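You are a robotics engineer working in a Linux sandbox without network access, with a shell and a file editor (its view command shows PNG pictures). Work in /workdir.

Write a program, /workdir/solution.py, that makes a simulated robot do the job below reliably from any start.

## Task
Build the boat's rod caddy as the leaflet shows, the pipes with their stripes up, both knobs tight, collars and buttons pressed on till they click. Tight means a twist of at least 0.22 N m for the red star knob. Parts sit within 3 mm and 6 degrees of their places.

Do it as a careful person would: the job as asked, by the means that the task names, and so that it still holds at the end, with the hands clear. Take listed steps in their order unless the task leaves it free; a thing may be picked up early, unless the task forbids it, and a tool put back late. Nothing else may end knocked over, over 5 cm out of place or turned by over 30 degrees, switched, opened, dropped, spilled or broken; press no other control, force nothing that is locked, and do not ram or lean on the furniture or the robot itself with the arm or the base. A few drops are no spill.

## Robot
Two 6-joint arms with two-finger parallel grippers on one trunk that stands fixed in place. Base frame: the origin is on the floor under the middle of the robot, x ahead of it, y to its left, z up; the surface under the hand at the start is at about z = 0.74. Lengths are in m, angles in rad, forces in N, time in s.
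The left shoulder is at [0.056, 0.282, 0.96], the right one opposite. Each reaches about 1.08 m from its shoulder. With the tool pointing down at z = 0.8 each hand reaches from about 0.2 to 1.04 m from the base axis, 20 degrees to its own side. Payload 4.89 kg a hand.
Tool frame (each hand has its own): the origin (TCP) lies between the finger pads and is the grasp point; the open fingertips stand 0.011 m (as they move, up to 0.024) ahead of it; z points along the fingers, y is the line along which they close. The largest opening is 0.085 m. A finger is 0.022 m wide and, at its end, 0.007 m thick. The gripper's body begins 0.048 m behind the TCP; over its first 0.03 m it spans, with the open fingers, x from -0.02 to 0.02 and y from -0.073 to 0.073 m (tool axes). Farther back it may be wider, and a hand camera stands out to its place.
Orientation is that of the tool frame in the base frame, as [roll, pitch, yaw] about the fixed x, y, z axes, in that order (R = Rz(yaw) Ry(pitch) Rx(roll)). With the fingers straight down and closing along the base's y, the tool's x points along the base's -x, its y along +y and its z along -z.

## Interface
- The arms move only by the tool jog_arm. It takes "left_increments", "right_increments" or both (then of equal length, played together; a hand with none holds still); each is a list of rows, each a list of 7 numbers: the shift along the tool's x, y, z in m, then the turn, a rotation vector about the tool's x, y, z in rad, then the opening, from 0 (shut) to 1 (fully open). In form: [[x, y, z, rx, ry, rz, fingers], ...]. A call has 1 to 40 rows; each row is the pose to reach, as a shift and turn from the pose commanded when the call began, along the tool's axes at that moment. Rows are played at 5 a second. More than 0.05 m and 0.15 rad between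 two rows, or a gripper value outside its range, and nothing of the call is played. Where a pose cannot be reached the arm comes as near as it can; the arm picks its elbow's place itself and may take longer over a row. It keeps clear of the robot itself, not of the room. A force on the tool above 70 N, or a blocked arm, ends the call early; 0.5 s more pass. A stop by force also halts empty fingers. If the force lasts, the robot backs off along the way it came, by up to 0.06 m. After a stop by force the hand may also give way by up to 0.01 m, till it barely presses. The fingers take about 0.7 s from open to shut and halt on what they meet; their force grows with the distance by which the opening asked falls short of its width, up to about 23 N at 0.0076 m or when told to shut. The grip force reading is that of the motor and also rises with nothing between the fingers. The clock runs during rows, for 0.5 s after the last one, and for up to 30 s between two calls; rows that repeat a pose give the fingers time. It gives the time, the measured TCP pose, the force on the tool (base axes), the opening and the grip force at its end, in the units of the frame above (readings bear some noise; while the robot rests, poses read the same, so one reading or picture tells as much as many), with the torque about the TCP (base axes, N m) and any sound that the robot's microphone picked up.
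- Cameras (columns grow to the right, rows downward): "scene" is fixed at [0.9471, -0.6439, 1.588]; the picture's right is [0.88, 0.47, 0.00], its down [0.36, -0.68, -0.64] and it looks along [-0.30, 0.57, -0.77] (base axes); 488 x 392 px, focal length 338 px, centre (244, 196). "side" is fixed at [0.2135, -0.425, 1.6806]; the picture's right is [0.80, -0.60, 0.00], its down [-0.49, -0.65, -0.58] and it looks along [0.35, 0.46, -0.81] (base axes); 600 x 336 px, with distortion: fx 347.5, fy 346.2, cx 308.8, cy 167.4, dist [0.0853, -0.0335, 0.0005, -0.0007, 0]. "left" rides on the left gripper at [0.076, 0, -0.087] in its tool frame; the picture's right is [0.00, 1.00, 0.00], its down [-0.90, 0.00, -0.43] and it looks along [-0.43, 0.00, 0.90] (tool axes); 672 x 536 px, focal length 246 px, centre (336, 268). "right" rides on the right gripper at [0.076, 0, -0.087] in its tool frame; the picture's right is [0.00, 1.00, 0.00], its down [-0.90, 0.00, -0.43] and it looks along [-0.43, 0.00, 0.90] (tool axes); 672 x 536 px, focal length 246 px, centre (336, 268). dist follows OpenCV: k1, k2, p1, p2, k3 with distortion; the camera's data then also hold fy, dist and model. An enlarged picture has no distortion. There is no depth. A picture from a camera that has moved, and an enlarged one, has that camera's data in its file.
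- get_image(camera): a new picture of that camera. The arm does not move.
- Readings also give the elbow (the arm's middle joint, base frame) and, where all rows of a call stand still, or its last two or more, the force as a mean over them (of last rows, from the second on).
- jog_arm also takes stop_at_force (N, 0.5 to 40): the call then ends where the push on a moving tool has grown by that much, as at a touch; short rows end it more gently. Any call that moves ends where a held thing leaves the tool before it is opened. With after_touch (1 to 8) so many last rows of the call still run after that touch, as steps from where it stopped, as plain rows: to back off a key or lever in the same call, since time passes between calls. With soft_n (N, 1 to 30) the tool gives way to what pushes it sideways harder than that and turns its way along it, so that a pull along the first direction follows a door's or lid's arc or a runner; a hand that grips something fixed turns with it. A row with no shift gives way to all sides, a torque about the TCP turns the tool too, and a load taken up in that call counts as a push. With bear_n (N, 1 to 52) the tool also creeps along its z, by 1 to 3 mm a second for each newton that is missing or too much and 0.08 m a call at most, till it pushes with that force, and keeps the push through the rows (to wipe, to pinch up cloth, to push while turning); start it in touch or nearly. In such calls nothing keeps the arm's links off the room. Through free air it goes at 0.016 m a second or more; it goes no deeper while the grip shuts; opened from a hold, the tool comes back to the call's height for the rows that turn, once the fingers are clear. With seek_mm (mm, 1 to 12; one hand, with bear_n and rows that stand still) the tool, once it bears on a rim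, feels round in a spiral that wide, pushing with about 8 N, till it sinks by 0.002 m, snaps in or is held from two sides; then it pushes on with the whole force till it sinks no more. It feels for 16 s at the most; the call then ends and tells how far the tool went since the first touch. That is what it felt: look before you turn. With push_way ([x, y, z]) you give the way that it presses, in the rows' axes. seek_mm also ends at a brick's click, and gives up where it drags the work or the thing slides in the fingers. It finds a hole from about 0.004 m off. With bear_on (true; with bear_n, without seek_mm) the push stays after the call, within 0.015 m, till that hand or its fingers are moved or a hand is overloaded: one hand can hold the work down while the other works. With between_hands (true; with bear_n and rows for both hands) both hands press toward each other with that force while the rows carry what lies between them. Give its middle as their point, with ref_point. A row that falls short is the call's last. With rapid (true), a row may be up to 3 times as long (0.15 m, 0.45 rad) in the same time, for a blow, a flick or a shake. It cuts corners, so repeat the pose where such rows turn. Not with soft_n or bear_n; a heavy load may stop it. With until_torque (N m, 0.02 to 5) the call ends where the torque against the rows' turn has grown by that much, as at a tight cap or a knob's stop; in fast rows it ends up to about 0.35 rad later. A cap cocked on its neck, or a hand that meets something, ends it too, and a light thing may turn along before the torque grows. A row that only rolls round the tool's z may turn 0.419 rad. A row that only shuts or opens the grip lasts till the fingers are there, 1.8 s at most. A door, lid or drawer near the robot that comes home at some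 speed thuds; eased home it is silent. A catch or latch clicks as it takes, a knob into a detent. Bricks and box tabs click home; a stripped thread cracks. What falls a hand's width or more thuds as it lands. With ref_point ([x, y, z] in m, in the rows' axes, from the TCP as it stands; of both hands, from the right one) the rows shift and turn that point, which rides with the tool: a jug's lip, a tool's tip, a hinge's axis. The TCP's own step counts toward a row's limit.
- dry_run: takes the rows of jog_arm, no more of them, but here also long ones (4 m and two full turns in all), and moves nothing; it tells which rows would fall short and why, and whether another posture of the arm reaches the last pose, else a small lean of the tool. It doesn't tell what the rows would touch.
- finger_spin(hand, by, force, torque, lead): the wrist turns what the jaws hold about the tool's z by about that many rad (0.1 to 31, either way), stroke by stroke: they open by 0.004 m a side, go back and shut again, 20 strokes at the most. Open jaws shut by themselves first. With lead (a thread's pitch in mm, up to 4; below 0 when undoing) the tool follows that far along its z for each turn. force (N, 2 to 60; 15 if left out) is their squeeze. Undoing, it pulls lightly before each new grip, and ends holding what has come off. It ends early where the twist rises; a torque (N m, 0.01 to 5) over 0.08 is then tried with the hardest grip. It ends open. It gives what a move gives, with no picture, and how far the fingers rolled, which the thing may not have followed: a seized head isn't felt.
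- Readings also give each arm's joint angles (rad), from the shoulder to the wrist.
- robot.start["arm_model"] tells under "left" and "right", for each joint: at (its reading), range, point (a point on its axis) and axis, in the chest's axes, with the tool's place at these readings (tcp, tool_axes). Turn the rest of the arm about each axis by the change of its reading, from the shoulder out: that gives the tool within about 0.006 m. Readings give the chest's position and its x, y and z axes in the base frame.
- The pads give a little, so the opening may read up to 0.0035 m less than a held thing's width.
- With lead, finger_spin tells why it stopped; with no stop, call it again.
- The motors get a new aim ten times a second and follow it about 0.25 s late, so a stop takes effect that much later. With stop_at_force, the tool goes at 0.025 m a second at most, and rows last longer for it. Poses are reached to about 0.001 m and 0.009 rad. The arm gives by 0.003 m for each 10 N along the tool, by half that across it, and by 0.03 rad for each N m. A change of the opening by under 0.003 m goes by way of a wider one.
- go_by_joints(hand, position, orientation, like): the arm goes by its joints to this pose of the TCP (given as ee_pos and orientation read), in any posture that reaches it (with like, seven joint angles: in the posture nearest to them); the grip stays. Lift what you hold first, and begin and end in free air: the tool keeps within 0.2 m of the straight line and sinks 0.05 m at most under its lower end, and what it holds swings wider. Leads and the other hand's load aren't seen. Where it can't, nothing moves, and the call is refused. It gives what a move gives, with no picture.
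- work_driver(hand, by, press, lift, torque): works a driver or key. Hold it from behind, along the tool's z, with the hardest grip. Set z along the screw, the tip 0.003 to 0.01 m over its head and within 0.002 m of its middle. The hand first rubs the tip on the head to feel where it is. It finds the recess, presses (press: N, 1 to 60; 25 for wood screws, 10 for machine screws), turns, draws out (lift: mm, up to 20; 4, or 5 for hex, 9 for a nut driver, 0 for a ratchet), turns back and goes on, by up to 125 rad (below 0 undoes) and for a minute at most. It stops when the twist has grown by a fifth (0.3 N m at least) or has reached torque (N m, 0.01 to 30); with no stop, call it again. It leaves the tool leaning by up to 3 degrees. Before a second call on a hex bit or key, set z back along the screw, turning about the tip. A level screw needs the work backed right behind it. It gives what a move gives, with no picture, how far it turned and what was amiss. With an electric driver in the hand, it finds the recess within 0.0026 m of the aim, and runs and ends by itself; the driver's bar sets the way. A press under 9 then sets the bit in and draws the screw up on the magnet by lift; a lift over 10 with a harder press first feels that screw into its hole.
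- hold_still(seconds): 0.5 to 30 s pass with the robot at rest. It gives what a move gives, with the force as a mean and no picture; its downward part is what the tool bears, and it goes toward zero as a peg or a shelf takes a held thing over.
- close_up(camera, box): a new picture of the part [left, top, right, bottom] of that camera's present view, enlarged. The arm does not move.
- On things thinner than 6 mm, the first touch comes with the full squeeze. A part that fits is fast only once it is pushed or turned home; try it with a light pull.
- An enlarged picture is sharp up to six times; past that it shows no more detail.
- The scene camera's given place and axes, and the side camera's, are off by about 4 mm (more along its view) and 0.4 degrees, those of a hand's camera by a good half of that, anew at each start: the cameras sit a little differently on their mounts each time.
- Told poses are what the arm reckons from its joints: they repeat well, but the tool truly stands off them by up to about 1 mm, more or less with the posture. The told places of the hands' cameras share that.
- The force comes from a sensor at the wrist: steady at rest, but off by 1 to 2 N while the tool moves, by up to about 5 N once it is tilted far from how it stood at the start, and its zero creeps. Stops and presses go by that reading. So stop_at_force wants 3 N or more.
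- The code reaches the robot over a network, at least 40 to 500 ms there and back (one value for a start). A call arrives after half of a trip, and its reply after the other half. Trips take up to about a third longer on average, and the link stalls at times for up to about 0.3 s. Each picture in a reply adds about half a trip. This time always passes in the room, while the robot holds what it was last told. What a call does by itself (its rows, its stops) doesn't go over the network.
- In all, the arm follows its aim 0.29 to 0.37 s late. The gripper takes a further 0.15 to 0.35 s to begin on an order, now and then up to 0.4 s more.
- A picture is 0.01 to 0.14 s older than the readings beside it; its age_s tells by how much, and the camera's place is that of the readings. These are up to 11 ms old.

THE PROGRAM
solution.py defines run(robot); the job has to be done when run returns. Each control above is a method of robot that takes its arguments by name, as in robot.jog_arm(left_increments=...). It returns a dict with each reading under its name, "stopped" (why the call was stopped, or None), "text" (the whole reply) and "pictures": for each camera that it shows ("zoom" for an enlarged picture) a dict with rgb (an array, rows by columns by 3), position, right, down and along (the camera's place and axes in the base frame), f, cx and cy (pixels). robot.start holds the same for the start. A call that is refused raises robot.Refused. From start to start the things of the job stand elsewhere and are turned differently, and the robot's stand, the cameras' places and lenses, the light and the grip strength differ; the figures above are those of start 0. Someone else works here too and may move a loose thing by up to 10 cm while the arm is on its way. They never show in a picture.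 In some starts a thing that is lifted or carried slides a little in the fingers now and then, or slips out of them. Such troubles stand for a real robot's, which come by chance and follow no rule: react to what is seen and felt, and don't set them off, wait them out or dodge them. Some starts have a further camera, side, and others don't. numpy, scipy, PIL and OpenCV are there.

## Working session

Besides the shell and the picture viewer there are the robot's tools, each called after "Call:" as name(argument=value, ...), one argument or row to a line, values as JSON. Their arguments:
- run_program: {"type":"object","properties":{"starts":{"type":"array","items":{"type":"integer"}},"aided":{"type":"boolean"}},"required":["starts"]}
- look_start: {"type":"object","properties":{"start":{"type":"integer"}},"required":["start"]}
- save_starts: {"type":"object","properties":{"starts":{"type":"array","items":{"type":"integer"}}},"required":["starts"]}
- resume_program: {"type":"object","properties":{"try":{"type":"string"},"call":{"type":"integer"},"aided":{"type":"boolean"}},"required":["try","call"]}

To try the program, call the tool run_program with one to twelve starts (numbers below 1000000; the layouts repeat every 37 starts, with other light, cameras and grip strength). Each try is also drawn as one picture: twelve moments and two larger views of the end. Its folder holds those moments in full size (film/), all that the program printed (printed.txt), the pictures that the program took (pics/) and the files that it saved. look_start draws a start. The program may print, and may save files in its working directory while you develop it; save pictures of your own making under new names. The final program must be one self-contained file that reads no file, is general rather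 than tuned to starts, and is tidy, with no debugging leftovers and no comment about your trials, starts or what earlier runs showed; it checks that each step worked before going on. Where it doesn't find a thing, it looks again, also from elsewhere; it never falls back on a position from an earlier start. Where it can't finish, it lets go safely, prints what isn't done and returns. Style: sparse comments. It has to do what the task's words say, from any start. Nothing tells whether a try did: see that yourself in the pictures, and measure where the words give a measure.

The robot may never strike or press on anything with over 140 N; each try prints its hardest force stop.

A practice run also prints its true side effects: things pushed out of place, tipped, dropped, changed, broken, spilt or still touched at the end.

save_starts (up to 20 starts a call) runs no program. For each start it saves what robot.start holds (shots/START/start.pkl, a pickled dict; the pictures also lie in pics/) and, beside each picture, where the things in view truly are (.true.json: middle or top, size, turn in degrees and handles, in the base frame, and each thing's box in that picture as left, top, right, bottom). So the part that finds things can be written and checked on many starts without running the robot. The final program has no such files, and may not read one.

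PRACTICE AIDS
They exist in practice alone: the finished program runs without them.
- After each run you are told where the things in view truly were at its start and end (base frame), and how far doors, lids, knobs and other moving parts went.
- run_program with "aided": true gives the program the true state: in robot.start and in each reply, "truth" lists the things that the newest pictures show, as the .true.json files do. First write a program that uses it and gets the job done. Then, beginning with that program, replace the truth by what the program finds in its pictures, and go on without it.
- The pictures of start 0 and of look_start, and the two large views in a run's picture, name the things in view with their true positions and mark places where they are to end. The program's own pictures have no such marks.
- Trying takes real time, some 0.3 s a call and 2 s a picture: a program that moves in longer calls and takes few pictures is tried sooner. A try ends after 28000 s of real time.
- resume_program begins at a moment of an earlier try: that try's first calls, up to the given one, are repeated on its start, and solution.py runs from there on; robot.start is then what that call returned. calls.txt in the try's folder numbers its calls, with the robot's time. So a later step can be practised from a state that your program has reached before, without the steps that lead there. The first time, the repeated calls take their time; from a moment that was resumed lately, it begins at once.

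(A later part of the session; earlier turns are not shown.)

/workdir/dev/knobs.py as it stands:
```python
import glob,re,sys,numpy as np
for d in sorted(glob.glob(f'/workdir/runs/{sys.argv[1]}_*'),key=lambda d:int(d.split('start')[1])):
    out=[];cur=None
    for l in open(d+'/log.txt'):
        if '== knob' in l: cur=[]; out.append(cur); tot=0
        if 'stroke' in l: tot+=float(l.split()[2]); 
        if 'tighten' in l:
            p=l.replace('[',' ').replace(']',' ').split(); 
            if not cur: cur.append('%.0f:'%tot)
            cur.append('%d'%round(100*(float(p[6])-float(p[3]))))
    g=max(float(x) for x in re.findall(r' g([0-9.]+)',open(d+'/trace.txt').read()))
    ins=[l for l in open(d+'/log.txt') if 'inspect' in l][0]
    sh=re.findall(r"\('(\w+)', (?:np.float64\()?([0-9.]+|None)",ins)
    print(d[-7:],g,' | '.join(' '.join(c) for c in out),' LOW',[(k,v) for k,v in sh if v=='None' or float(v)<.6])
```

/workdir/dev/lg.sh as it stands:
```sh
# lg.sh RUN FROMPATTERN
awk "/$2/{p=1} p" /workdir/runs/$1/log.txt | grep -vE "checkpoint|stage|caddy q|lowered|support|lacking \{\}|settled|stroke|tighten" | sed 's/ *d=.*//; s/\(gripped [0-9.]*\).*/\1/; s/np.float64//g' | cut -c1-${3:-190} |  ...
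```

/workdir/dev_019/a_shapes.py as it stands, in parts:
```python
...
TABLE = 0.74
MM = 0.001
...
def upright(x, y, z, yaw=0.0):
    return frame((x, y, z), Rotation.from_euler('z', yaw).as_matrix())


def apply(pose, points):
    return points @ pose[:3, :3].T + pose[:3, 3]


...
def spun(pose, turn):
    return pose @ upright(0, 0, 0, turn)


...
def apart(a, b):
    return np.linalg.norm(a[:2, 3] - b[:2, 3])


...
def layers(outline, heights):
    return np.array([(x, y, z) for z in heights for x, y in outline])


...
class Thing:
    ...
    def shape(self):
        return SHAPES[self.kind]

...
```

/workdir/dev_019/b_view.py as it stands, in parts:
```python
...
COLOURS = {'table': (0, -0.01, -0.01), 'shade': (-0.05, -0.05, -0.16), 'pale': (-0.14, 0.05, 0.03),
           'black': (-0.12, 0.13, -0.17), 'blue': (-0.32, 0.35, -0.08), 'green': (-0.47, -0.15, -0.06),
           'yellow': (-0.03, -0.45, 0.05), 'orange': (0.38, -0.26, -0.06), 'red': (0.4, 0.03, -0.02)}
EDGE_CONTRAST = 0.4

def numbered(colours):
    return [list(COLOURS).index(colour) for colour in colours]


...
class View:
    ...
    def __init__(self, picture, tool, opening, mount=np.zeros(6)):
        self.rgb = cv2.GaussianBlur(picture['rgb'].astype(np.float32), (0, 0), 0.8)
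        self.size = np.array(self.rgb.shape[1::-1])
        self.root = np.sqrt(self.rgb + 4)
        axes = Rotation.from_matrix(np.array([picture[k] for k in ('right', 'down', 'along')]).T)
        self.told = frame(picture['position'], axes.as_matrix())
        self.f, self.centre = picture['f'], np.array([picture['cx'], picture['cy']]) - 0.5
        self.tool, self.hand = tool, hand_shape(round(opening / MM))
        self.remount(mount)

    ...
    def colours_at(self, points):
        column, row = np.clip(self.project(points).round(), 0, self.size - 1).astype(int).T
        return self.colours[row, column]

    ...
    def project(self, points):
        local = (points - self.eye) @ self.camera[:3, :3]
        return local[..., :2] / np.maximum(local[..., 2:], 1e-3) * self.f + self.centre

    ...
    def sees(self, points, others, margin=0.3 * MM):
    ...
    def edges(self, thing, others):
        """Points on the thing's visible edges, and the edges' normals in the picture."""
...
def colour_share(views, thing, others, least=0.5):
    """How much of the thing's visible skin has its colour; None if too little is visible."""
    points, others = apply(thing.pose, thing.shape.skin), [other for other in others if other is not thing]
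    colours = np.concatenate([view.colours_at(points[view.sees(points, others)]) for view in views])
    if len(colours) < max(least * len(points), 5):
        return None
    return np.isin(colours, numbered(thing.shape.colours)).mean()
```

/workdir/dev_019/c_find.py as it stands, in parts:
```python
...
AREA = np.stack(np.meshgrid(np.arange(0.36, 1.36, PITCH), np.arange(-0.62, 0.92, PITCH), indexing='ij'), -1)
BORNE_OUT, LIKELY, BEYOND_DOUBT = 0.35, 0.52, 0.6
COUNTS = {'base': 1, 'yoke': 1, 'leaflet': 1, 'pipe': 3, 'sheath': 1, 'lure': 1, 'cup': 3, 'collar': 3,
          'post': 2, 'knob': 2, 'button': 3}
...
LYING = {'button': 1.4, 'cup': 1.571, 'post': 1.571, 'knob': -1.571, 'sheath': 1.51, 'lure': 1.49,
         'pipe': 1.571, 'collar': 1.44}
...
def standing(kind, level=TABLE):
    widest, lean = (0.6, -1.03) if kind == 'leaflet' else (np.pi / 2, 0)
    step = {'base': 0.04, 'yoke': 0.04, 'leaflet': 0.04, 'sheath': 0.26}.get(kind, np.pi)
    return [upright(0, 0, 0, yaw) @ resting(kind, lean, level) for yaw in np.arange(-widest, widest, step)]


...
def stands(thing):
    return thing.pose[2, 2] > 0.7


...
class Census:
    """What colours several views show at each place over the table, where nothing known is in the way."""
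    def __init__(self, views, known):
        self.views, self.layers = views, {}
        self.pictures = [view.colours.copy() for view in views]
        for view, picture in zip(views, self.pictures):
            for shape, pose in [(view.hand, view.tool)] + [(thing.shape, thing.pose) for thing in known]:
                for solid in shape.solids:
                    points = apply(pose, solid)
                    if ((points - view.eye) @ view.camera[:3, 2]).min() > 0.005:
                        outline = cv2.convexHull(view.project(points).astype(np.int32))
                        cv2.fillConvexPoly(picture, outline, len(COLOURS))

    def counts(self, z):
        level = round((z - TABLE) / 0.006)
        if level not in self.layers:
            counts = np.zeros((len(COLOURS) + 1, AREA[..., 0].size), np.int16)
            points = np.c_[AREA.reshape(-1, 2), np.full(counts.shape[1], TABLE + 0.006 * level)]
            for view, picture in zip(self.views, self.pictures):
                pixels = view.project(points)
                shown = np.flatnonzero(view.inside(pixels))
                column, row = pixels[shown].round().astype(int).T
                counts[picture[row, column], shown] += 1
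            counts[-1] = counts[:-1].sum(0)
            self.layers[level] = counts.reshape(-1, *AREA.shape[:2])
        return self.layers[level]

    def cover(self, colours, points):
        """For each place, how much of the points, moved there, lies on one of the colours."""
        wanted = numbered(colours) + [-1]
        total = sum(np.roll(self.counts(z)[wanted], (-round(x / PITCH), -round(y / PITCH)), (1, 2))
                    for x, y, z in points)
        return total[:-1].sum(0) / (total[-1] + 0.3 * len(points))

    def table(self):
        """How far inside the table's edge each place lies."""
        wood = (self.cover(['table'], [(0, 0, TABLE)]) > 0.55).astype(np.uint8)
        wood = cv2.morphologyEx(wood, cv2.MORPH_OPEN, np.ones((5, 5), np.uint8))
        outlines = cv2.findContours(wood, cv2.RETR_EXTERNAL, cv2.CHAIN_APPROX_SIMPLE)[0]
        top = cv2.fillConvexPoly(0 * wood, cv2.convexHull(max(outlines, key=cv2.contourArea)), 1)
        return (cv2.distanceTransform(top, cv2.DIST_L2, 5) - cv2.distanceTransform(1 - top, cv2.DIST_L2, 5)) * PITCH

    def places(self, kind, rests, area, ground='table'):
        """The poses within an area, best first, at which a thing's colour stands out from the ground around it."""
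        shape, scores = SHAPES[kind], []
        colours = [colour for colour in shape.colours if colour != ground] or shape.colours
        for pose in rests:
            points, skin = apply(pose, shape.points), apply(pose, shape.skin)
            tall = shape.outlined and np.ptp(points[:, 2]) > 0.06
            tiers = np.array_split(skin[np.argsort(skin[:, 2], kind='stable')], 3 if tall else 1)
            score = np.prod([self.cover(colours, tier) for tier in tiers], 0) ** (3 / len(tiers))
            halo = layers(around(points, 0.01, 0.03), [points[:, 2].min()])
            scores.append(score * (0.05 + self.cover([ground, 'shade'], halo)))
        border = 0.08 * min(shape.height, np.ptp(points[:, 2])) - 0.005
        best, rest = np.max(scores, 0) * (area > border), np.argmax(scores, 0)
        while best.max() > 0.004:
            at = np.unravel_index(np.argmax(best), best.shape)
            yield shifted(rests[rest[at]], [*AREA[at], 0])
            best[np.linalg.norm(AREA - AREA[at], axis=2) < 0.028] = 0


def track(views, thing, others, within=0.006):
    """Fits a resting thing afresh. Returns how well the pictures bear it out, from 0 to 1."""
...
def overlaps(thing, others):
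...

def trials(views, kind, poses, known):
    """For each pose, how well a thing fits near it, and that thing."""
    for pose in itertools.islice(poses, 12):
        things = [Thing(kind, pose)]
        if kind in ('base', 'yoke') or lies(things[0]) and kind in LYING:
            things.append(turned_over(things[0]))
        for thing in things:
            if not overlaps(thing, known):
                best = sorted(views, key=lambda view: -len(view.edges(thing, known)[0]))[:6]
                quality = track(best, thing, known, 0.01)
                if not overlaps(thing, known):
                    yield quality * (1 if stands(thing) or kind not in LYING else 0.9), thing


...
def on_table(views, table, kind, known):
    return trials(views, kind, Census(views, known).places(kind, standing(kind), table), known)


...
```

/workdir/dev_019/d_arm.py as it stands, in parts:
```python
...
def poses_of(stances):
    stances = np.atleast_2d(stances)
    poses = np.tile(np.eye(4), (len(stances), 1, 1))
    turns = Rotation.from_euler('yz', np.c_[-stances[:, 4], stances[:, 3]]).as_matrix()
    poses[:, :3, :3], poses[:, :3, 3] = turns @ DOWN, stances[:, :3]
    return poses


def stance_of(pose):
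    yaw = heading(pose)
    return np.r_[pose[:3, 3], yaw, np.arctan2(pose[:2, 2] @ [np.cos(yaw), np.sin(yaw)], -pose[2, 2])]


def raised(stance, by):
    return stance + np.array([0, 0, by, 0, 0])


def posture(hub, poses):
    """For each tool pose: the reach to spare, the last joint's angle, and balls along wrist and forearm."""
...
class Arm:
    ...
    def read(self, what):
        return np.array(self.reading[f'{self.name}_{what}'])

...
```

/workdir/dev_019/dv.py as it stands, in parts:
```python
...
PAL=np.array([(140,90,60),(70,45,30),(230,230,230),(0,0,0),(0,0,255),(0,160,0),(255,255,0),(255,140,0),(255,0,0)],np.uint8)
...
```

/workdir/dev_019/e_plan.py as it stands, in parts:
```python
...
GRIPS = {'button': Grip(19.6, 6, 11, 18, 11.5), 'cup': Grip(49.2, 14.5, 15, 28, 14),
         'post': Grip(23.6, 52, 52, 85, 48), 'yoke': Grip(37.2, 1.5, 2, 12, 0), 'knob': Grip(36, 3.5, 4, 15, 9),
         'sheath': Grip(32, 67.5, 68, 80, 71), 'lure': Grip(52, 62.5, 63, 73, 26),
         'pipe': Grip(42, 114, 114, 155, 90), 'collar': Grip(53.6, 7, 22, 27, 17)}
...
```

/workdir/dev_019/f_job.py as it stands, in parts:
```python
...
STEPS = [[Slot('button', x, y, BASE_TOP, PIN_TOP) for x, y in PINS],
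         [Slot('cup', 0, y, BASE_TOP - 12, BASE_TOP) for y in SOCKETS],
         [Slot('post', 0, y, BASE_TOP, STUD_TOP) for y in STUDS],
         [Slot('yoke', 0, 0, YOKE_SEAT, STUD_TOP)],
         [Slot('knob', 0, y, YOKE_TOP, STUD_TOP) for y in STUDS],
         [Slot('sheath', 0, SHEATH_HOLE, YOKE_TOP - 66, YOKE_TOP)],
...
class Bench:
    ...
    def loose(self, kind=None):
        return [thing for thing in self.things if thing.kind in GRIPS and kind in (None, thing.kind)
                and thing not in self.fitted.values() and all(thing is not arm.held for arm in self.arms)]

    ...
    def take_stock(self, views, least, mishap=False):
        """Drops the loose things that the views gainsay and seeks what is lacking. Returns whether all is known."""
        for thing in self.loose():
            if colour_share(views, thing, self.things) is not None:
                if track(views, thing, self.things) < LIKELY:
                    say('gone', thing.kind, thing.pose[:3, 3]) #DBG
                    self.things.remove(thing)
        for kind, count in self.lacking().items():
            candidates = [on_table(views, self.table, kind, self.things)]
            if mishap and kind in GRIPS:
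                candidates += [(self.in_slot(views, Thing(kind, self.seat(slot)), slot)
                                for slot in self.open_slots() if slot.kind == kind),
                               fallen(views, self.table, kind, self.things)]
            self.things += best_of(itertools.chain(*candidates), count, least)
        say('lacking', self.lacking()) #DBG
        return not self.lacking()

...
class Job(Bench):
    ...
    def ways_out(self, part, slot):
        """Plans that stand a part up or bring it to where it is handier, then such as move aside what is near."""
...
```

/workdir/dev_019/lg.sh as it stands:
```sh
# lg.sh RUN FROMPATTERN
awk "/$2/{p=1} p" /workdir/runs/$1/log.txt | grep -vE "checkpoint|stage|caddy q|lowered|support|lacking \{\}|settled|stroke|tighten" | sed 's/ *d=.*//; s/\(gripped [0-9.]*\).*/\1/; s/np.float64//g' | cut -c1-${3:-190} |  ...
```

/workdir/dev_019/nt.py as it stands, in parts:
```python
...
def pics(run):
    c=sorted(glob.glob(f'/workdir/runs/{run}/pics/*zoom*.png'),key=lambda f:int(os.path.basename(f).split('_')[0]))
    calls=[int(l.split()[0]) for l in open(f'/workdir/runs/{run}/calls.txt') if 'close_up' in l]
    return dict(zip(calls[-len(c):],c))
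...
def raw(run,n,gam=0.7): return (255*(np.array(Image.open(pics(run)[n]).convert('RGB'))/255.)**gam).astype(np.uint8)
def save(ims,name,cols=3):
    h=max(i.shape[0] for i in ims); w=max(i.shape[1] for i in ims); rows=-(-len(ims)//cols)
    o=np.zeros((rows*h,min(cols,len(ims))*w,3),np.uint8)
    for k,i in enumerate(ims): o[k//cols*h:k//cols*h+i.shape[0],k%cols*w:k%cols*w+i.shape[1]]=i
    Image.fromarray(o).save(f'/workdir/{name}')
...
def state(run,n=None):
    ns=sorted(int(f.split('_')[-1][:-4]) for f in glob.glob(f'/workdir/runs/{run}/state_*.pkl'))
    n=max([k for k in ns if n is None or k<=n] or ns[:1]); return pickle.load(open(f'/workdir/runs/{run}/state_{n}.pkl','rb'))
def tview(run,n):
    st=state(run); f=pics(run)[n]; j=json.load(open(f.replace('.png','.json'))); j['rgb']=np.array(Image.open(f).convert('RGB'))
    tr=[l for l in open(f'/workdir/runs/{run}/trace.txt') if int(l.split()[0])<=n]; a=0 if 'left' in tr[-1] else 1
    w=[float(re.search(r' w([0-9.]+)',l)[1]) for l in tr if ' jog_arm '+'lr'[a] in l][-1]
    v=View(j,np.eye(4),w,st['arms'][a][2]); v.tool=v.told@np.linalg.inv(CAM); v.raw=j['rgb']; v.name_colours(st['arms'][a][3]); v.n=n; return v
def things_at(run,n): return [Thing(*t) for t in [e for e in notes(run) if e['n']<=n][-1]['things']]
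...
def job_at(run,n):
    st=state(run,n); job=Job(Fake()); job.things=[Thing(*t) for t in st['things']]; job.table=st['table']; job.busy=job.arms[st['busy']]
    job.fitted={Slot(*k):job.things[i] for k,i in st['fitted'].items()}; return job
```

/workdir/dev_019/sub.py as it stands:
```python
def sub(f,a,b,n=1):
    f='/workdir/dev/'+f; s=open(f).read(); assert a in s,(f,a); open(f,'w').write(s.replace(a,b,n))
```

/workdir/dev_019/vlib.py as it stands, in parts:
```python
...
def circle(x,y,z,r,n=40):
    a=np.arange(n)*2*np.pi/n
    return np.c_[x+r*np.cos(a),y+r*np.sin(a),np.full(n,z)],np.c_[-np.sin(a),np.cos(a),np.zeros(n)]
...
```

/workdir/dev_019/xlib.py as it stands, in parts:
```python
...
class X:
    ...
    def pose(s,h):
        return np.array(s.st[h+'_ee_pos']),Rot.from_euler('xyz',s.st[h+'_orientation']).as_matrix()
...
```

```bash
cd /workdir; sh dev/lg.sh 019_start12 mounts 230 | grep -E "best_of|lacking|TROUBLE|relocate" | cut -c1-230 | head -60
```

```text
#26    best_of 1 [('leaflet', (0.82), [1.034, 0.108, 0.74], (0.5))] next []
#26    best_of 12 [('pipe', (0.93), [0.96, 0.483, 0.74], (1.0))] next [0.04 0.04]
#26    best_of 1 [('sheath', (0.92), [0.562, -0.014, 0.74], (1.0))] next []
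#26    best_of 1 [('lure', (0.82), [0.59, 0.166, 0.74], (1.0))] next []
#26    best_of 3 [('cup', (0.75), [0.646, -0.084, 0.74], (1.0)), ('cup', (0.68), [0.894, -0.241, 0.74], (1.0)), ('cup', (0.61), [0.879, -0.05, 0.74], (1.0))] next []
#26    best_of 9 [('collar', (0.62), [0.591, 0.608, 0.74], (1.0)), ('collar', (0.6), [0.661, 0.47, 0.74], (1.0))] next [0.45 0.23]
#26    best_of 2 [('post', (0.94), [0.643, -0.224, 0.74], (1.0)), ('post', (0.79), [0.905, 0.18, 0.74], (1.0))] next []
#26    best_of 2 [('knob', (0.84), [0.809, -0.08, 0.74], (1.0)), ('knob', (0.79), [0.616, 0.066, 0.74], (1.0))] next []
#26    best_of 3 [('button', (0.77), [0.912, 0.37, 0.74], (1.0)), ('button', (0.76), [0.667, 0.562, 0.74], (1.0)), ('button', (0.53), [0.626, 0.341, 0.74], (1.0))] next []
#26 lacking {'pipe': 2, 'collar': 1}
#32    best_of 77 [] next [0.37 0.35]
#32    best_of 26 [] next [0.38 0.29]
#32    best_of 7 [('button', (0.72), [0.627, 0.343, 0.74], (-1.0))] next [0.49 0.44]
#32 lacking {'pipe': 2, 'collar': 1}
#39    best_of 74 [] next [0.37 0.32]
#39    best_of 43 [('collar', (0.66), [0.562, 0.368, 0.74], (1.0))] next [0.56 0.52]
#39    best_of 1 [('button', (0.63), [0.626, 0.34, 0.74], (1.0))] next []
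#39 lacking {'pipe': 2, 'collar': 1}
#45    best_of 78 [('pipe', (0.59), [0.558, 0.492, 0.74], (-1.0))] next [0.32 0.29]
#45    best_of 1 [('collar', (0.64), [0.661, 0.471, 0.74], (1.0))] next []
#45 lacking {'pipe': 1}
#52    best_of 78 [] next [0.32 0.28]
#52 lacking {'pipe': 1}
#63 TROUBLE the left arm was stopped on its way | held q=0.94
#79    best_of 11 [('pipe', (0.9), [0.605, 0.262, 0.74], (1.0))] next [0.04 0.03]
#79    best_of 34 [] next [0.57 0.5 ]
#79 lacking {'collar': 1}
#86    best_of 40 [] next [0.57 0.51]
#86 lacking {'collar': 1}
#92    best_of 37 [('collar', (0.57), [0.661, 0.471, 0.74], (1.0))] next [0.56 0.38]
#114 TROUBLE something has been moved
#123    best_of 1 [('button', (0.81), [0.575, 0.529, 0.74], (1.0))] next []
#141 relocate button 1.0 1.0 [0.57 0.53] [0.62 0.34] left 3.3471 | above q=0.96 | gripped 0.0195 | held q=0.9
#346 TROUBLE something has been moved
#355    best_of 70 [] next [0.39 0.38]
#355 lacking {'pipe': 1}
#362    best_of 72 [] next [0.36 0.31]
#362 lacking {'pipe': 1}
#368    best_of 62 [] next [0.31 0.3 ]
#368 lacking {'pipe': 1}
#375    best_of 57 [('pipe', (0.41), [0.73, 0.106, 0.762], (-0.0))] next [0.31 0.3 ]
#472 relocate pipe -1.0 -0.0 [0.56 0.49] [0.66 0.6 ] left 2.5136
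#475 TROUBLE other way up pipe
#475 TROUBLE the pipe can not be reached
#484    best_of 27 [] next [0.57 0.49]
#484 lacking {'collar': 1}
#491    best_of 29 [] next [0.56 0.51]
#491 lacking {'collar': 1}
#497    best_of 59 [] next [0.35 0.32]
#497    best_of 37 [('collar', (0.57), [0.661, 0.471, 0.74], (1.0))] next [0.55 0.36]
#497 lacking {'pipe': 1}
#504    best_of 53 [] next [0.33 0.29]
#504 lacking {'pipe': 1}
#535 TROUBLE no pipe is to be seen
#544    best_of 12 [('pipe', (0.91), [0.605, 0.262, 0.74], (1.0))] next [0.07 0.02]
```

```bash
cd /workdir; cat > /tmp/t.py <<'EOF'
exec(open('/workdir/dev/nt.py').read())
r='019_start12'; P=pics(r); ns=sorted(P)[:12]; print(ns, raw(r,ns[0]).shape)
save([cv2.resize(raw(r,n),None,fx=.55,fy=.55,interpolation=cv2.INTER_AREA) for n in ns[:6]],'m.png',3)
EOF
python3 /tmp/t.py
```

```text
[3, 5, 7, 9, 11, 13, 16, 18, 20, 22, 24, 26] (536, 672, 3)
```

View /workdir/m.png

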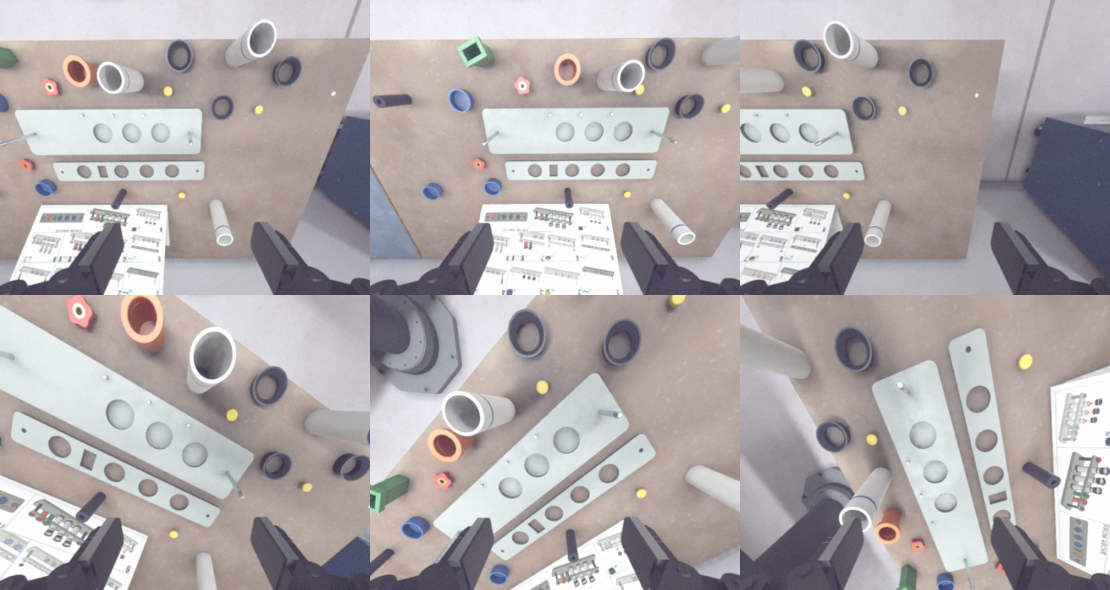

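```bash
cd /workdir; grep -n PAL dev/dv.py dev/nt.py | cut -c1-200; cat >> dev/nt.py <<'EOF'
def survey_views(run):
    n0=int([l for l in open(f'/workdir/runs/{run}/log.txt') if 'mounts' in l][0].split()[0][1:])
    return [tview(run,n) for n in sorted(pics(run)) if n<=n0]
EOF
cat > /tmp/t.py <<'EOF'
exec(open('/workdir/dev/nt.py').read())
r='019_start12'; vs=survey_views(r)
save([cv2.resize(PAL[v.colours].astype(np.uint8),None,fx=.55,fy=.55,interpolation=cv2.INTER_AREA) for v in vs[:3]],'m.png',3)
job=job_at(r,0); known=[t for t in job.things if t.kind in('base','yoke','leaflet')]
print(state(r)['arms'][0][3])
print([np.round(p[:2,3],3).tolist() for p in itertools.islice(Census(vs,known).places('pipe',standing('pipe'),job.table),20)])
for xy in [(0.606, 0.262),(0.559, 0.492),(0.961,0.482)]:
    at=np.unravel_index(np.argmin(np.linalg.norm(AREA-xy,axis=2)),AREA.shape[:2]); print(job.table[at])
    t=Thing('pipe',upright(*xy,TABLE)); pts=apply(t.pose,t.shape.skin)
    c=np.concatenate([v.colours_at(pts[v.sees(pts,known)]) for v in vs]); print(np.bincount(c,minlength=9), track(vs,t,known))
EOF
python3 /tmp/t.py
```

```text
dev/dv.py:35:PAL=np.array([(140,90,60),(70,45,30),(230,230,230),(0,0,0),(0,0,255),(0,160,0),(255,255,0),(255,140,0),(255,0,0)],np.uint8)
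[164.3  145.84 138.31]
[[0.96, 0.484], [1.208, 0.384], [1.208, 0.428], [1.2, -0.224], [1.208, -0.18], [1.208, 0.496], [1.2, -0.152], [1.208, 0.536], [1.2, -0.356], [1.212, 0.612], [1.208, 0.568], [1.2, -0.252], [1.212, 0.456], [1.2, -0.124], [1.2, -0.312], [1.212, 0.648], [1.196, 0.352], [0.552, 0.492], [1.204, -0.28], [1.188, 0.408]]
0.076000005
[169  38 507  11   0   0   0   0   0] 0.7729665668313155
0.032
[ 58  11 229   0   0   0   0   0   0] 0.8354637169993661
0.268
[ 16   0 380   0   0   0   0   0   0] 0.9285714285714286
```

View /workdir/m.png

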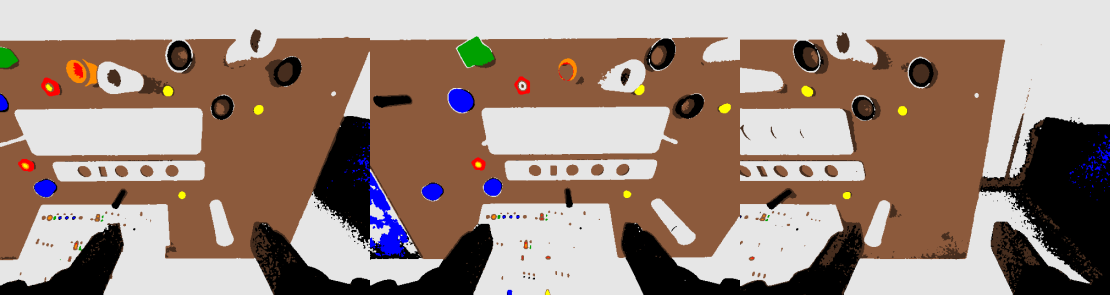

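```bash
cd /workdir; cat > dev/bench.py <<'EOF'
exec(open('/workdir/dev/nt.py').read())
import time
from collections import defaultdict
runs=sorted(glob.glob('/workdir/runs/019_*'))+sorted(glob.glob('/workdir/runs/016_*'))
R=defaultdict(lambda:defaultdict(list)); t0=time.time()
kinds=sys.argv[2].split(',') if len(sys.argv)>2 else [k for k in COUNTS if k in GRIPS and k!='yoke']
for r in runs:
    r=os.path.basename(r); vs=survey_views(r); job=job_at(r,0); truth=list(job.things)
    if r=='019_start12': truth=[t for t in truth if t.kind!='pipe']+[Thing('pipe',upright(*xy,TABLE)) for xy in [(0.606, 0.262),(0.559, 0.492),(0.961,0.482)]]
    for name,sub in (('all',vs),('L',vs[:3]),('R',vs[6:9])):
        if name not in sys.argv[1]: continue
        for kind in kinds:
            order=list(COUNTS); known=[t for t in truth if (order.index(t.kind)<order.index(kind) if name=='all' else t.kind!=kind)]
            mine=[t for t in truth if t.kind==kind and (name=='all' or (t.pose[1,3]>0.05)==(name=='L'))]
            got={}; false=[0]
            for i,(q,t) in enumerate(on_table(sub,job.table,kind,known)):
                m=[k for k,u in enumerate(truth) if u.kind==kind and apart(u.pose,t.pose)<0.008]
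                if m:
                    if q>got.get(m[0],(0,0))[0]+.03: got[m[0]]=(q,i)
                else: false.append(q)
            for u in mine:
                q,i=got.get(truth.index(u),(0,99)); R[name][kind].append((q,i,max(false),r[-7:],u.pose[:2,3]))
for name in R:
    for kind,v in R[name].items():
        q=np.sort([x[0] for x in v]); print(name,kind,'true',q[:5],'med %.2f'%np.median(q),'rank',sorted(x[1] for x in v)[-4:],'false',np.sort(list({x[2] for x in v}))[::-1][:3],[x[3:] for x in v if x[0]<.4])
print(time.time()-t0)
EOF
timeout 570 python3 dev/bench.py all,L,R 2>&1 | sed 's/array//g' | cut -c1-250
```

```text
all pipe true [0.   0.   0.   0.83 0.84] med 0.94 rank [7, 99, 99, 99] false [0.41 0.35 0.13] [('start12', ([0.61, 0.26])), ('start12', ([0.56, 0.49])), ('start14', ([0.6 , 0.61]))]
all sheath true [0.81 0.82 0.83 0.84 0.86] med 0.91 rank [0, 0, 0, 0] false [0.46 0.43 0.42] []
all lure true [0.84 0.84 0.87 0.91 0.92] med 0.94 rank [0, 0, 0, 0] false [0.43 0.38 0.36] []
all cup true [0.55 0.57 0.61 0.63 0.63] med 0.72 rank [2, 2, 2, 2] false [0.28 0.27 0.26] []
all collar true [0.54 0.56 0.59 0.6  0.6 ] med 0.72 rank [2, 2, 2, 3] false [0.42 0.36 0.34] []
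all post true [0.79 0.84 0.85 0.86 0.89] med 0.94 rank [1, 1, 2, 3] false [0.49 0.47 0.25] []
all knob true [0.63 0.67 0.72 0.79 0.81] med 0.92 rank [1, 1, 1, 1] false [0.23 0.22 0.21] []
all button true [0.52 0.53 0.57 0.57 0.58] med 0.69 rank [2, 2, 2, 2] false [0] []
L pipe true [0.   0.   0.   0.   0.88] med 0.96 rank [99, 99, 99, 99] false [0.28 0.14 0.1 ] [('start12', ([0.56, 0.49])), ('start14', ([0.61, 0.1 ])), ('start14', ([0.6 , 0.61])), ('_start5', ([0.58, 0.14]))]
L collar true [0.49 0.53 0.53 0.54 0.55] med 0.69 rank [2, 2, 2, 3] false [0.31 0.31 0.3 ] []
L knob true [0.7  0.78 0.91 0.93 0.95] med 0.96 rank [1, 1, 1, 1] false [0.31 0.31 0.27] []
L button true [0.59 0.62 0.63 0.63 0.65] med 0.73 rank [2, 2, 2, 2] false [0] []
L lure true [0.66] med 0.66 rank [0] false [0.12] []
L post true [0.76 0.98 0.99] med 0.98 rank [0, 0, 9] false [0.34 0.14 0.12] []
L cup true [0.78] med 0.78 rank [0] false [0.59] []
R sheath true [0.84 0.87 0.88 0.89 0.89] med 0.90 rank [0, 0, 0, 0] false [0.43 0.42 0.41] []
R lure true [0.82 0.9  0.9  0.91 0.92] med 0.93 rank [0, 0, 0, 0] false [0.47 0.46 0.43] []
R cup true [0.6  0.62 0.63 0.64 0.64] med 0.73 rank [2, 2, 2, 2] false [0.33 0.33 0.32] []
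R post true [0.   0.65 0.84 0.89 0.92] med 0.94 rank [6, 7, 11, 99] false [0.46 0.36 0.23] [('start15', ([ 0.71, -0.15]))]
R knob true [0.66 0.66 0.72 0.73 0.79] med 0.91 rank [1, 1, 1, 1] false [0.25 0.24 0.24] []
R button true [0.63 0.65 0.7  0.74 0.79] med 0.74 rank [0, 0, 1, 1] false [0] []
317.7870993614197
```

```bash
cd /workdir; cat > /tmp/p.py <<'EOF'
exec(open('/workdir/dev/sub.py').read())
b,c,e,f='b_view.py','c_find.py','e_plan.py','f_job.py'
sub(b,'''def numbered(colours):
    return [list(COLOURS).index(colour) for colour in colours]
''','''def numbered(colours):
    return [[*COLOURS, 'edge', 'any'].index(colour) for colour in colours]
''')
sub(b,'''        self.root = np.sqrt(self.rgb + 4)
''','''        self.root = np.sqrt(self.rgb + 4)
        self.edgy = cv2.morphologyEx(self.root, cv2.MORPH_GRADIENT, np.ones((5, 5))).max(2) > 3 * EDGE_CONTRAST
''')
sub(c,'''            counts = np.zeros((len(COLOURS) + 1, AREA[..., 0].size), np.int16)
''','''            counts = np.zeros((len(COLOURS) + 2, AREA[..., 0].size), np.int16)
''')
sub(c,'''                counts[picture[row, column], shown] += 1
            counts[-1] = counts[:-1].sum(0)
''','''                counts[picture[row, column], shown] += 1
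                counts[-2, shown] += view.edgy[row, column] & (picture[row, column] < len(COLOURS))
            counts[-1] = counts[:-2].sum(0)
''')
sub(c,"cv2.fillConvexPoly(picture, outline, len(COLOURS))","cv2.fillConvexPoly(picture, outline, numbered(['any']))")
sub(c,"wanted = numbered(colours) + [-1]","wanted = numbered([*colours, 'any'])")
sub(c,'''            halo = layers(''','''            if shape.outlined and shape.lines:
                rim = apply(pose, np.vstack(shape.lines[:2]))
                score *= self.cover(['edge'], rim[::len(rim) // 20 + 1]) ** 3
            halo = layers(''')
sub(c,"while best.max() > 0.004:","while best.max() > 0.001:")
sub(c,'''def trials(views, kind, poses, known):''','''def evidence(views, thing, others, within=0.006):
    """Like `track` in the views that show most of the thing, making up for what a distant view loses of fine rims."""
    others = [other for other in others if other is not thing]
    best = sorted(views, key=lambda view: -len(view.edges(thing, others)[0]))[:6]
    quality = track(best, thing, others, within) * (1.25 if thing.kind in ('cup', 'collar', 'button') else 1)
    return quality * (1 if stands(thing) or thing.kind not in LYING else 0.85)


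def trials(views, kind, poses, known):''')
sub(c,'''                best = sorted(views, key=lambda view: -len(view.edges(thing, known)[0]))[:6]
                quality = track(best, thing, known, 0.01)
                if not overlaps(thing, known):
                    yield quality * (1 if stands(thing) or kind not in LYING else 0.9), thing
''','''                quality = evidence(views, thing, known, 0.01)
                if not overlaps(thing, known):
                    yield quality, thing
''')
sub(c,"for pose in itertools.islice(poses, 12):","for pose in itertools.islice(poses, 16):")
sub(f,"if track(views, thing, self.things) < LIKELY:","if evidence(views, thing, self.things) < LIKELY:")
EOF
python3 /tmp/p.py; timeout 570 python3 dev/bench.py all,L,R pipe,post,collar,cup,lure,sheath 2>&1 | sed 's/array//g' | cut -c1-250
```

```text
all pipe true [0.81 0.83 0.83 0.84 0.88] med 0.94 rank [2, 2, 2, 2] false [0.37 0.37 0.35] []
all post true [0.79 0.84 0.85 0.86 0.89] med 0.94 rank [1, 1, 1, 1] false [0.54 0.46 0.44] []
all collar true [0.68 0.7  0.74 0.74 0.76] med 0.90 rank [2, 2, 2, 2] false [0.5  0.46 0.37] []
all cup true [0.74 0.76 0.79 0.79 0.8 ] med 0.90 rank [2, 2, 2, 2] false [0.38 0.35 0.34] []
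all lure true [0.84 0.84 0.87 0.91 0.92] med 0.94 rank [0, 0, 0, 0] false [0.46 0.43 0.42] []
all sheath true [0.81 0.82 0.83 0.84 0.86] med 0.91 rank [0, 0, 0, 0] false [0.44 0.41 0.41] []
L pipe true [0.87 0.88 0.89 0.9  0.91] med 0.97 rank [2, 2, 2, 2] false [0.4  0.39 0.33] []
L collar true [0.61 0.66 0.66 0.67 0.68] med 0.87 rank [2, 2, 2, 2] false [0.5  0.44 0.38] []
L post true [0.76 0.98 0.99] med 0.98 rank [0, 1, 1] false [0.54 0.36 0.3 ] []
L lure true [0.66] med 0.66 rank [0] false [0] []
L cup true [0.97] med 0.97 rank [0] false [0.74] []
R post true [0.65 0.84 0.89 0.92 0.92] med 0.95 rank [1, 1, 1, 1] false [0.43 0.41 0.4 ] []
R cup true [0.74 0.8  0.81 0.81 0.81] med 0.92 rank [2, 2, 2, 2] false [0.38 0.38 0.37] []
R lure true [0.82 0.9  0.9  0.91 0.91] med 0.93 rank [0, 0, 0, 0] false [0.42 0.39 0.37] []
R sheath true [0.83 0.88 0.88 0.89 0.89] med 0.90 rank [0, 0, 0, 0] false [0.49 0.45 0.41] []
245.48065209388733
```

```bash
cd /workdir; ls runs/019_start13 | grep -v state; sed -n '65,66p;75,76p' runs/019_start13/calls.txt | cut -c1-200; awk '$1>=75 && $1<=86' runs/019_start13/trace.txt | cut -c1-200; cat > /tmp/t.py <<'EOF'
exec(open('/workdir/dev/nt.py').read())
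for n in (64,74):
    job=job_at('019_start13',n); part=[t for t in job.loose('button') if not stands(t)][0]
    job.troubles=1 if n==64 else 2
    plan=next(job.ways_out(part,STEPS[0][0])); tool=spun(part.pose,plan.hold.turn)@plan.hold.tool
    s=stance_of(tool); print(s, stance_of(plan.goal@plan.hold.tool))
    for z in (0,.1,.19,.22):
        sp,roll,links=posture(plan.arm.hub,poses_of(raised(s,z))); print(z,sp,roll,links[0,[0,3,6,10],:3].round(2).tolist())
EOF
python3 /tmp/t.py
```

```text
calls.txt
film
film.png
log.txt
notes.pkl
pics
printed.txt
solution.py
trace.txt
65 160.8 s jog_arm
66 162.1 s jog_arm
75 183.4 s jog_arm
76 183.8 s close_up
75 t183.4 jog_arm l  n13 [120.02 273.18 203.12  -0.44  -0.53  -1.03  33.  ] -> [619.5 413.4 956. ] F[0.6, -0.6, 1.3] M[-0.01, 0.12, 0.09] w0.0333 g0.2 
76 tNone close_up l {'camera': 'left'} 
77 t190.8 jog_arm l {'stop_at_force': 6} n29 [ 88.26   0.   105.18   0.     0.     0.    33.  ] -> [619.9 413.5 818.4] F[0.6, -0.6, 1.4] M[-0.04, 0.15, 0.11] w0.0333 g0.1 
78 tNone close_up l {'camera': 'left'} 
79 t192.9 jog_arm l  n2 [ 0.14 -1.49  0.8  -0.02 -0.   -0.02 33.  ] -> [621.2 412.8 817.5] F[0.4, -0.9, 0.7] M[0.05, 0.08, 0.08] w0.0333 g0.2 
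80 t196.1 jog_arm l {'stop_at_force': 6} n11 [32.13  0.   38.3  -0.   -0.   -0.   33.  ] -> [621.2 412.9 767.8] F[0.5, -0.3, 0.6] M[-0.02, 0.1, 0.08] w0.0333 g0.2 
81 t197.8 jog_arm l  n2 [ 0.  0.  0. -0. -0. -0.  0.] -> [621.2 412.9 767.9] F[0.7, -0.4, 1.0] M[-0.03, 0.13, 0.09] w0.0195 g30.9 
82 t199.5 jog_arm l {'stop_at_force': 15} n4 [-8.36  0.   -9.96 -0.   -0.   -0.    0.  ] -> [621.3 413.1 780.7] F[0.1, -0.5, 0.2] M[0.06, 0.02, 0.03] w0.0195 g30.6 
83 t207.1 jog_arm l  n33 [-32.06  19.73 -31.82  -0.01  -0.38   3.38   0.  ] -> [604.7 425.2 826. ] F[0.4, -0.5, 0.5] M[0.05, 0.08, 0.04] w0.0195 g31.2 
84 t209.8 jog_arm l {'stop_at_force': 6} n9 [-23.32  -0.    27.58   0.     0.    -0.     0.  ] -> [605.3 425.4 790. ] F[0.5, -1.0, 1.3] M[0.03, 0.14, 0.08] w0.0195 g30.5 
85 tNone close_up l {'camera': 'left'} 
86 t211.9 jog_arm l  n2 [-6.65 -0.92 10.21  0.    0.   -0.    0.  ] -> [605.9 427.2 777.4] F[0.5, 0.0, 0.4] M[0.01, 0.08, 0.01] w0.0195 g30.8 
[ 0.62  0.41  0.76 -2.04 -1.1 ] [0.61 0.43 0.77 0.79 0.3 ]
0 [0.39] [2.2] [[0.52, 0.21, 0.87], [0.44, 0.23, 0.82], [0.46, 0.36, 0.82], [0.42, 0.37, 1.11]]
0.1 [0.41] [2.2] [[0.52, 0.21, 0.97], [0.44, 0.23, 0.92], [0.46, 0.36, 0.92], [0.36, 0.37, 1.2]]
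0.19 [0.41] [2.2] [[0.52, 0.21, 1.06], [0.44, 0.23, 1.01], [0.46, 0.36, 1.01], [0.3, 0.38, 1.26]]
0.22 [0.41] [2.2] [[0.52, 0.21, 1.09], [0.44, 0.23, 1.04], [0.46, 0.36, 1.04], [0.28, 0.39, 1.27]]
[ 0.62  0.41  0.76 -2.04 -0.98] [0.61 0.43 0.77 0.52 0.42]
0 [0.4] [2.15] [[0.53, 0.23, 0.9], [0.44, 0.24, 0.85], [0.46, 0.37, 0.85], [0.4, 0.38, 1.14]]
0.1 [0.42] [2.15] [[0.53, 0.23, 1.0], [0.44, 0.24, 0.95], [0.46, 0.37, 0.95], [0.34, 0.39, 1.22]]
0.19 [0.41] [2.15] [[0.53, 0.23, 1.09], [0.44, 0.24, 1.04], [0.46, 0.37, 1.04], [0.28, 0.39, 1.28]]
0.22 [0.4] [2.15] [[0.53, 0.23, 1.12], [0.44, 0.24, 1.07], [0.46, 0.37, 1.07], [0.26, 0.4, 1.29]]
```

```bash
cd /workdir; awk '$1>=458 && $1<=461' runs/019_start14/trace.txt | cut -c1-330; awk '$1==170 || $1==429' runs/019_start11/trace.txt | cut -c1-330;  awk '$1==55' runs/019_start13/trace.txt | cut -c1-330; grep -E "^#(45[0-9]|46[0-9]) " runs/019_start14/log.txt | grep -E "==|best_of" | cut -c1-200; cat > /tmp/t.py <<'EOF'
exec(open('/workdir/dev/nt.py').read())
r='019_start14'; ns=[n for n in sorted(pics(r)) if 460<n<470]; print(ns)
save([raw(r,n)[:400] for n in ns[:1]+ns[-2:-1]],'m.png',2)
EOF
python3 /tmp/t.py
```

```text
458 t1055.7 jog_arm l  n2 [-0.  0.  0. -0.  0. -0.  0.] -> [734.8 434.9 770.5] F[0.7, -0.1, 1.1] M[-0.16, 0.18, -0.04] w0.0553 g32.4 
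459 t1057.3 jog_arm l {'stop_at_force': 15} n4 [ -5.29   0.   -11.88  -0.     0.    -0.     0.  ] -> [734.7 434.7 783. ] F[1.2, 1.1, -2.3] M[-0.3, 0.2, -0.06] w0.0553 g32.7 
460 t1061.3 jog_arm l  n23 [-227.    -14.97  -96.26   -0.      0.     -0.01    0.  ] -> [726.  341.7 992.4] F[0.4, 1.3, -1.8] M[-0.29, 0.08, 0.0] w0.0 g24.5 heard: thud stopped in row 18 (left hand): the held thing left the tool; the commanded pose is now the measured one
461 t1062.8 jog_arm l  n2 [ 0.  0.  0. -0.  0.  0. 12.] -> [725.9 343.1 992.6] F[1.1, 1.1, -1.6] M[-0.27, 0.17, -0.03] w0.012 g0.0 
170 t394.4 jog_arm l {'stop_at_force': 6} n25 [60.88  0.   98.62 -0.    0.   -0.    0.  ] -> [803.9 468.2 906.9] F[-2.3, -1.1, -0.3] M[0.1, -0.34, 0.07] w0.0 g19.5 stopped in row 12 (left hand): the held thing left the tool; the commanded pose is now the measured one
429 t945.9 jog_arm l  n22 [ 139.62 -193.75 -135.23    0.21   -0.     -0.49    0.  ] -> [736.7 507.3 918. ] F[2.0, -1.7, 1.3] M[0.31, 0.16, -0.17] w0.0 g18.5 stopped in row 9 (left hand): the held thing left the tool; the commanded pose is now the measured one
55 t138.2 jog_arm l  n16 [  82.13 -138.68  -44.94    0.      0.      1.31    0.  ] -> [672.5 333.  829.1] F[0.2, -0.6, -0.5] M[0.08, 0.05, 0.0] w0.0 g24.0 stopped in row 16 (left hand): the held thing left the tool; the commanded pose is now the measured one
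#451 == collar 125 left cost 4.03 [ 0.73  0.43  0.77 -1.57  0.42] [-1.57  0.42]
#469    best_of 8 [('collar', np.float64(0.6), [0.8, -0.028, 0.74], np.float64(0.1))] next [0.41 0.4 ]
[463, 465, 467, 469]
```

View /workdir/m.png

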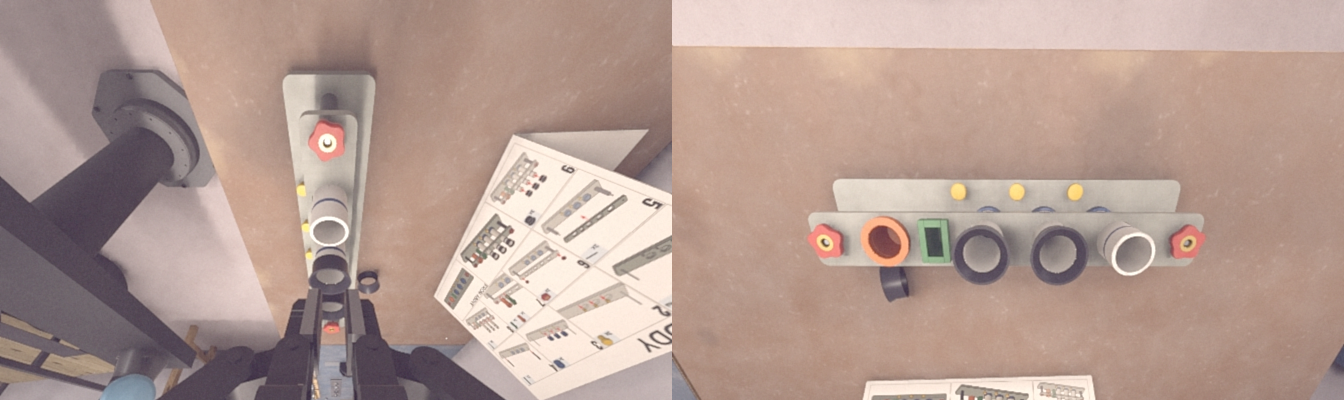

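```bash
cd /workdir; for s in 8 10 15; do sh dev/lg.sh 019_start$s mounts 150 | grep -E -B1 -A2 "TROUBLE" | grep -vE "^--|changed" | cut -c1-150 | sed 's/ | above.*//'; echo; done; cat > /tmp/t.py <<'EOF'
exec(open('/workdir/dev/nt.py').read())
ims=[]
for r,n in (('019_start8',189),('019_start10',192),('019_start15',64)):
    v=tview(r,n); th=things_at(r,n); job=job_at(r,n); job.things=job.things
    for t in job.loose():
        s=colour_share([v],t,job.things,0.1)
        if s is not None and s<.3: print(r,t.kind,t.pose[:2,3],s)
    near = (np.linalg.norm(AREA - v.tool[:2, 3], axis=2) < 0.17) & (job.table > 0.015)
    points = np.c_[AREA[near], np.full(near.sum(), TABLE)]
    colours = np.zeros(near.shape, np.uint8); colours[near] = v.colours_at(points) * v.sees(points, job.things, 4 * MM)
    im=raw(r,n).copy()
    for names, size in (('pale black', 4), ('blue green yellow orange red', 2)):
        m=cv2.erode(np.isin(colours, numbered(names.split())).astype(np.uint8), np.ones((size, size)))>0
        if m.any():
            print(r,names,m.sum(),AREA[m].mean(0))
            for p in v.project(np.c_[AREA[m],np.full(m.sum(),TABLE)]): cv2.circle(im,tuple(int(a) for a in p),3,(255,0,255),-1)
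    ims.append(cv2.resize(im,None,fx=.6,fy=.6,interpolation=cv2.INTER_AREA))
save(ims,'m.png',3)
EOF
python3 /tmp/t.py
```

```text
#176 TROUBLE something has been moved
#185 == yoke 0 left cost 0.04 [ 0.89  0.12  0.76 -0.01  0.  ] [-0.  0.]
#189 TROUBLE something has been moved
#198 == yoke 0 left cost 0.04 [ 0.89  0.12  0.76 -0.01  0.  ] [-0.  0.]
#202 TROUBLE something has been moved
#211 == yoke 0 left cost 0.04 [ 0.89  0.12  0.76 -0.01  0.  ] [-0.  0.]
#229 == knob 200 left cost 1.49 [ 0.64  0.13  0.77 -0.18  0.  ] [0.63 0.  ]

#179 TROUBLE something has been moved
#188 == yoke 0 left cost 0.03 [0.89 0.15 0.76 0.   0.  ] [0. 0.]
#192 TROUBLE something has been moved
#201 == yoke 0 left cost 0.17 [ 0.89  0.15  0.77  0.   -0.14] [ 0.   -0.14]
#219 == knob 200 left cost 1.60 [ 0.66  0.    0.77 -0.76  0.  ] [0. 0.]

#51 TROUBLE something has been moved
#60 == button 87.5 left cost 1.63 [ 0.78  0.47  0.77 -3.14  0.14] [-0.    0.14]
#64 TROUBLE something has been moved
#73 == button 87.5 left cost 1.94 [ 0.78  0.48  0.77  0.26 -0.28] [-0.   -0.28]
#91 == button 12.5 left cost 2.19 [ 1.    0.06  0.77 -0.26  0.42] [-0.52  0.42]

019_start8 pale black 10 [0.85 0.23]
019_start10 pale black 22 [0.85 0.25]
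019_start15 pipe [0.71 0.61] 0.09090909090909091
```

View /workdir/m.png

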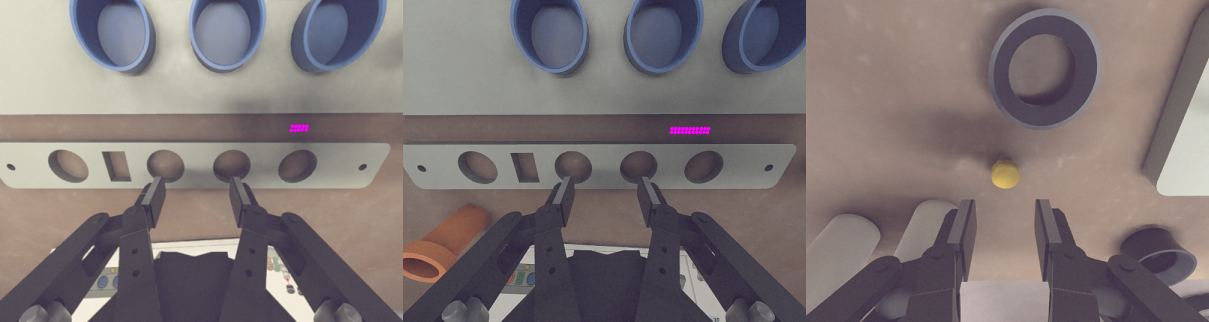

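```bash
cd /workdir; cat > /tmp/t.py <<'EOF'
exec(open('/workdir/dev/nt.py').read())
def tint(v,table,px):
    rgb=v.rgb[int(px[1]),int(px[0])]; red,green,blue=np.log((rgb+4)/(table+4)); dark=max(-green,0)
    return np.array([red - green - 0.08 * dark, blue - green - 0.22 * dark, 0.2 * green])
for r,n,xy in (('019_start8',189,(.85,.23)),('019_start10',192,(.85,.25))):
    v=tview(r,n); tb=state(r)['arms'][0][3]; print(tint(v,tb,v.project(np.array([*xy,TABLE]))))
# tints of true black parts in wide looks
for r in sorted(glob.glob('/workdir/runs/019_*')):
    r=os.path.basename(r); vs=survey_views(r)[:6]; job=job_at(r,0); tb=state(r)['arms'][0][3]; T=[]
    for t in job.things:
        if t.kind in('collar','post'):
            pts=apply(t.pose,t.shape.skin)
            for v in vs: T+=[tint(v,tb,p) for p in v.project(pts[v.sees(pts,[u for u in job.things if u is not t])])]
    T=np.array(T); T=T[np.argmin([((T-c)**2).sum(1) for c in COLOURS.values()],0)==3]; print(r,np.percentile(T,50,axis=0),np.percentile(T[:,1]-T[:,0],10).round(2),np.percentile(T[:,2],90).round(2))
EOF
python3 /tmp/t.py
```

```text
[-0.05  0.1  -0.18]
[-0.02  0.09 -0.15]
019_start10 [-0.12  0.2  -0.17] 0.24 -0.11
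019_start11 [-0.11  0.16 -0.17] 0.2 -0.12
019_start12 [-0.13  0.1  -0.18] 0.16 -0.12
019_start13 [-0.13  0.11 -0.18] 0.16 -0.11
019_start14 [-0.13  0.14 -0.17] 0.19 -0.13
019_start15 [-0.1   0.12 -0.18] 0.15 -0.13
019_start16 [-0.14  0.14 -0.18] 0.22 -0.1
019_start4 [-0.12  0.12 -0.18] 0.15 -0.1
019_start6 [-0.11  0.15 -0.18] 0.17 -0.11
019_start7 [-0.13  0.14 -0.18] 0.21 -0.12
019_start8 [-0.13  0.15 -0.18] 0.18 -0.11
019_start9 [-0.14  0.12 -0.2 ] 0.2 -0.12
```

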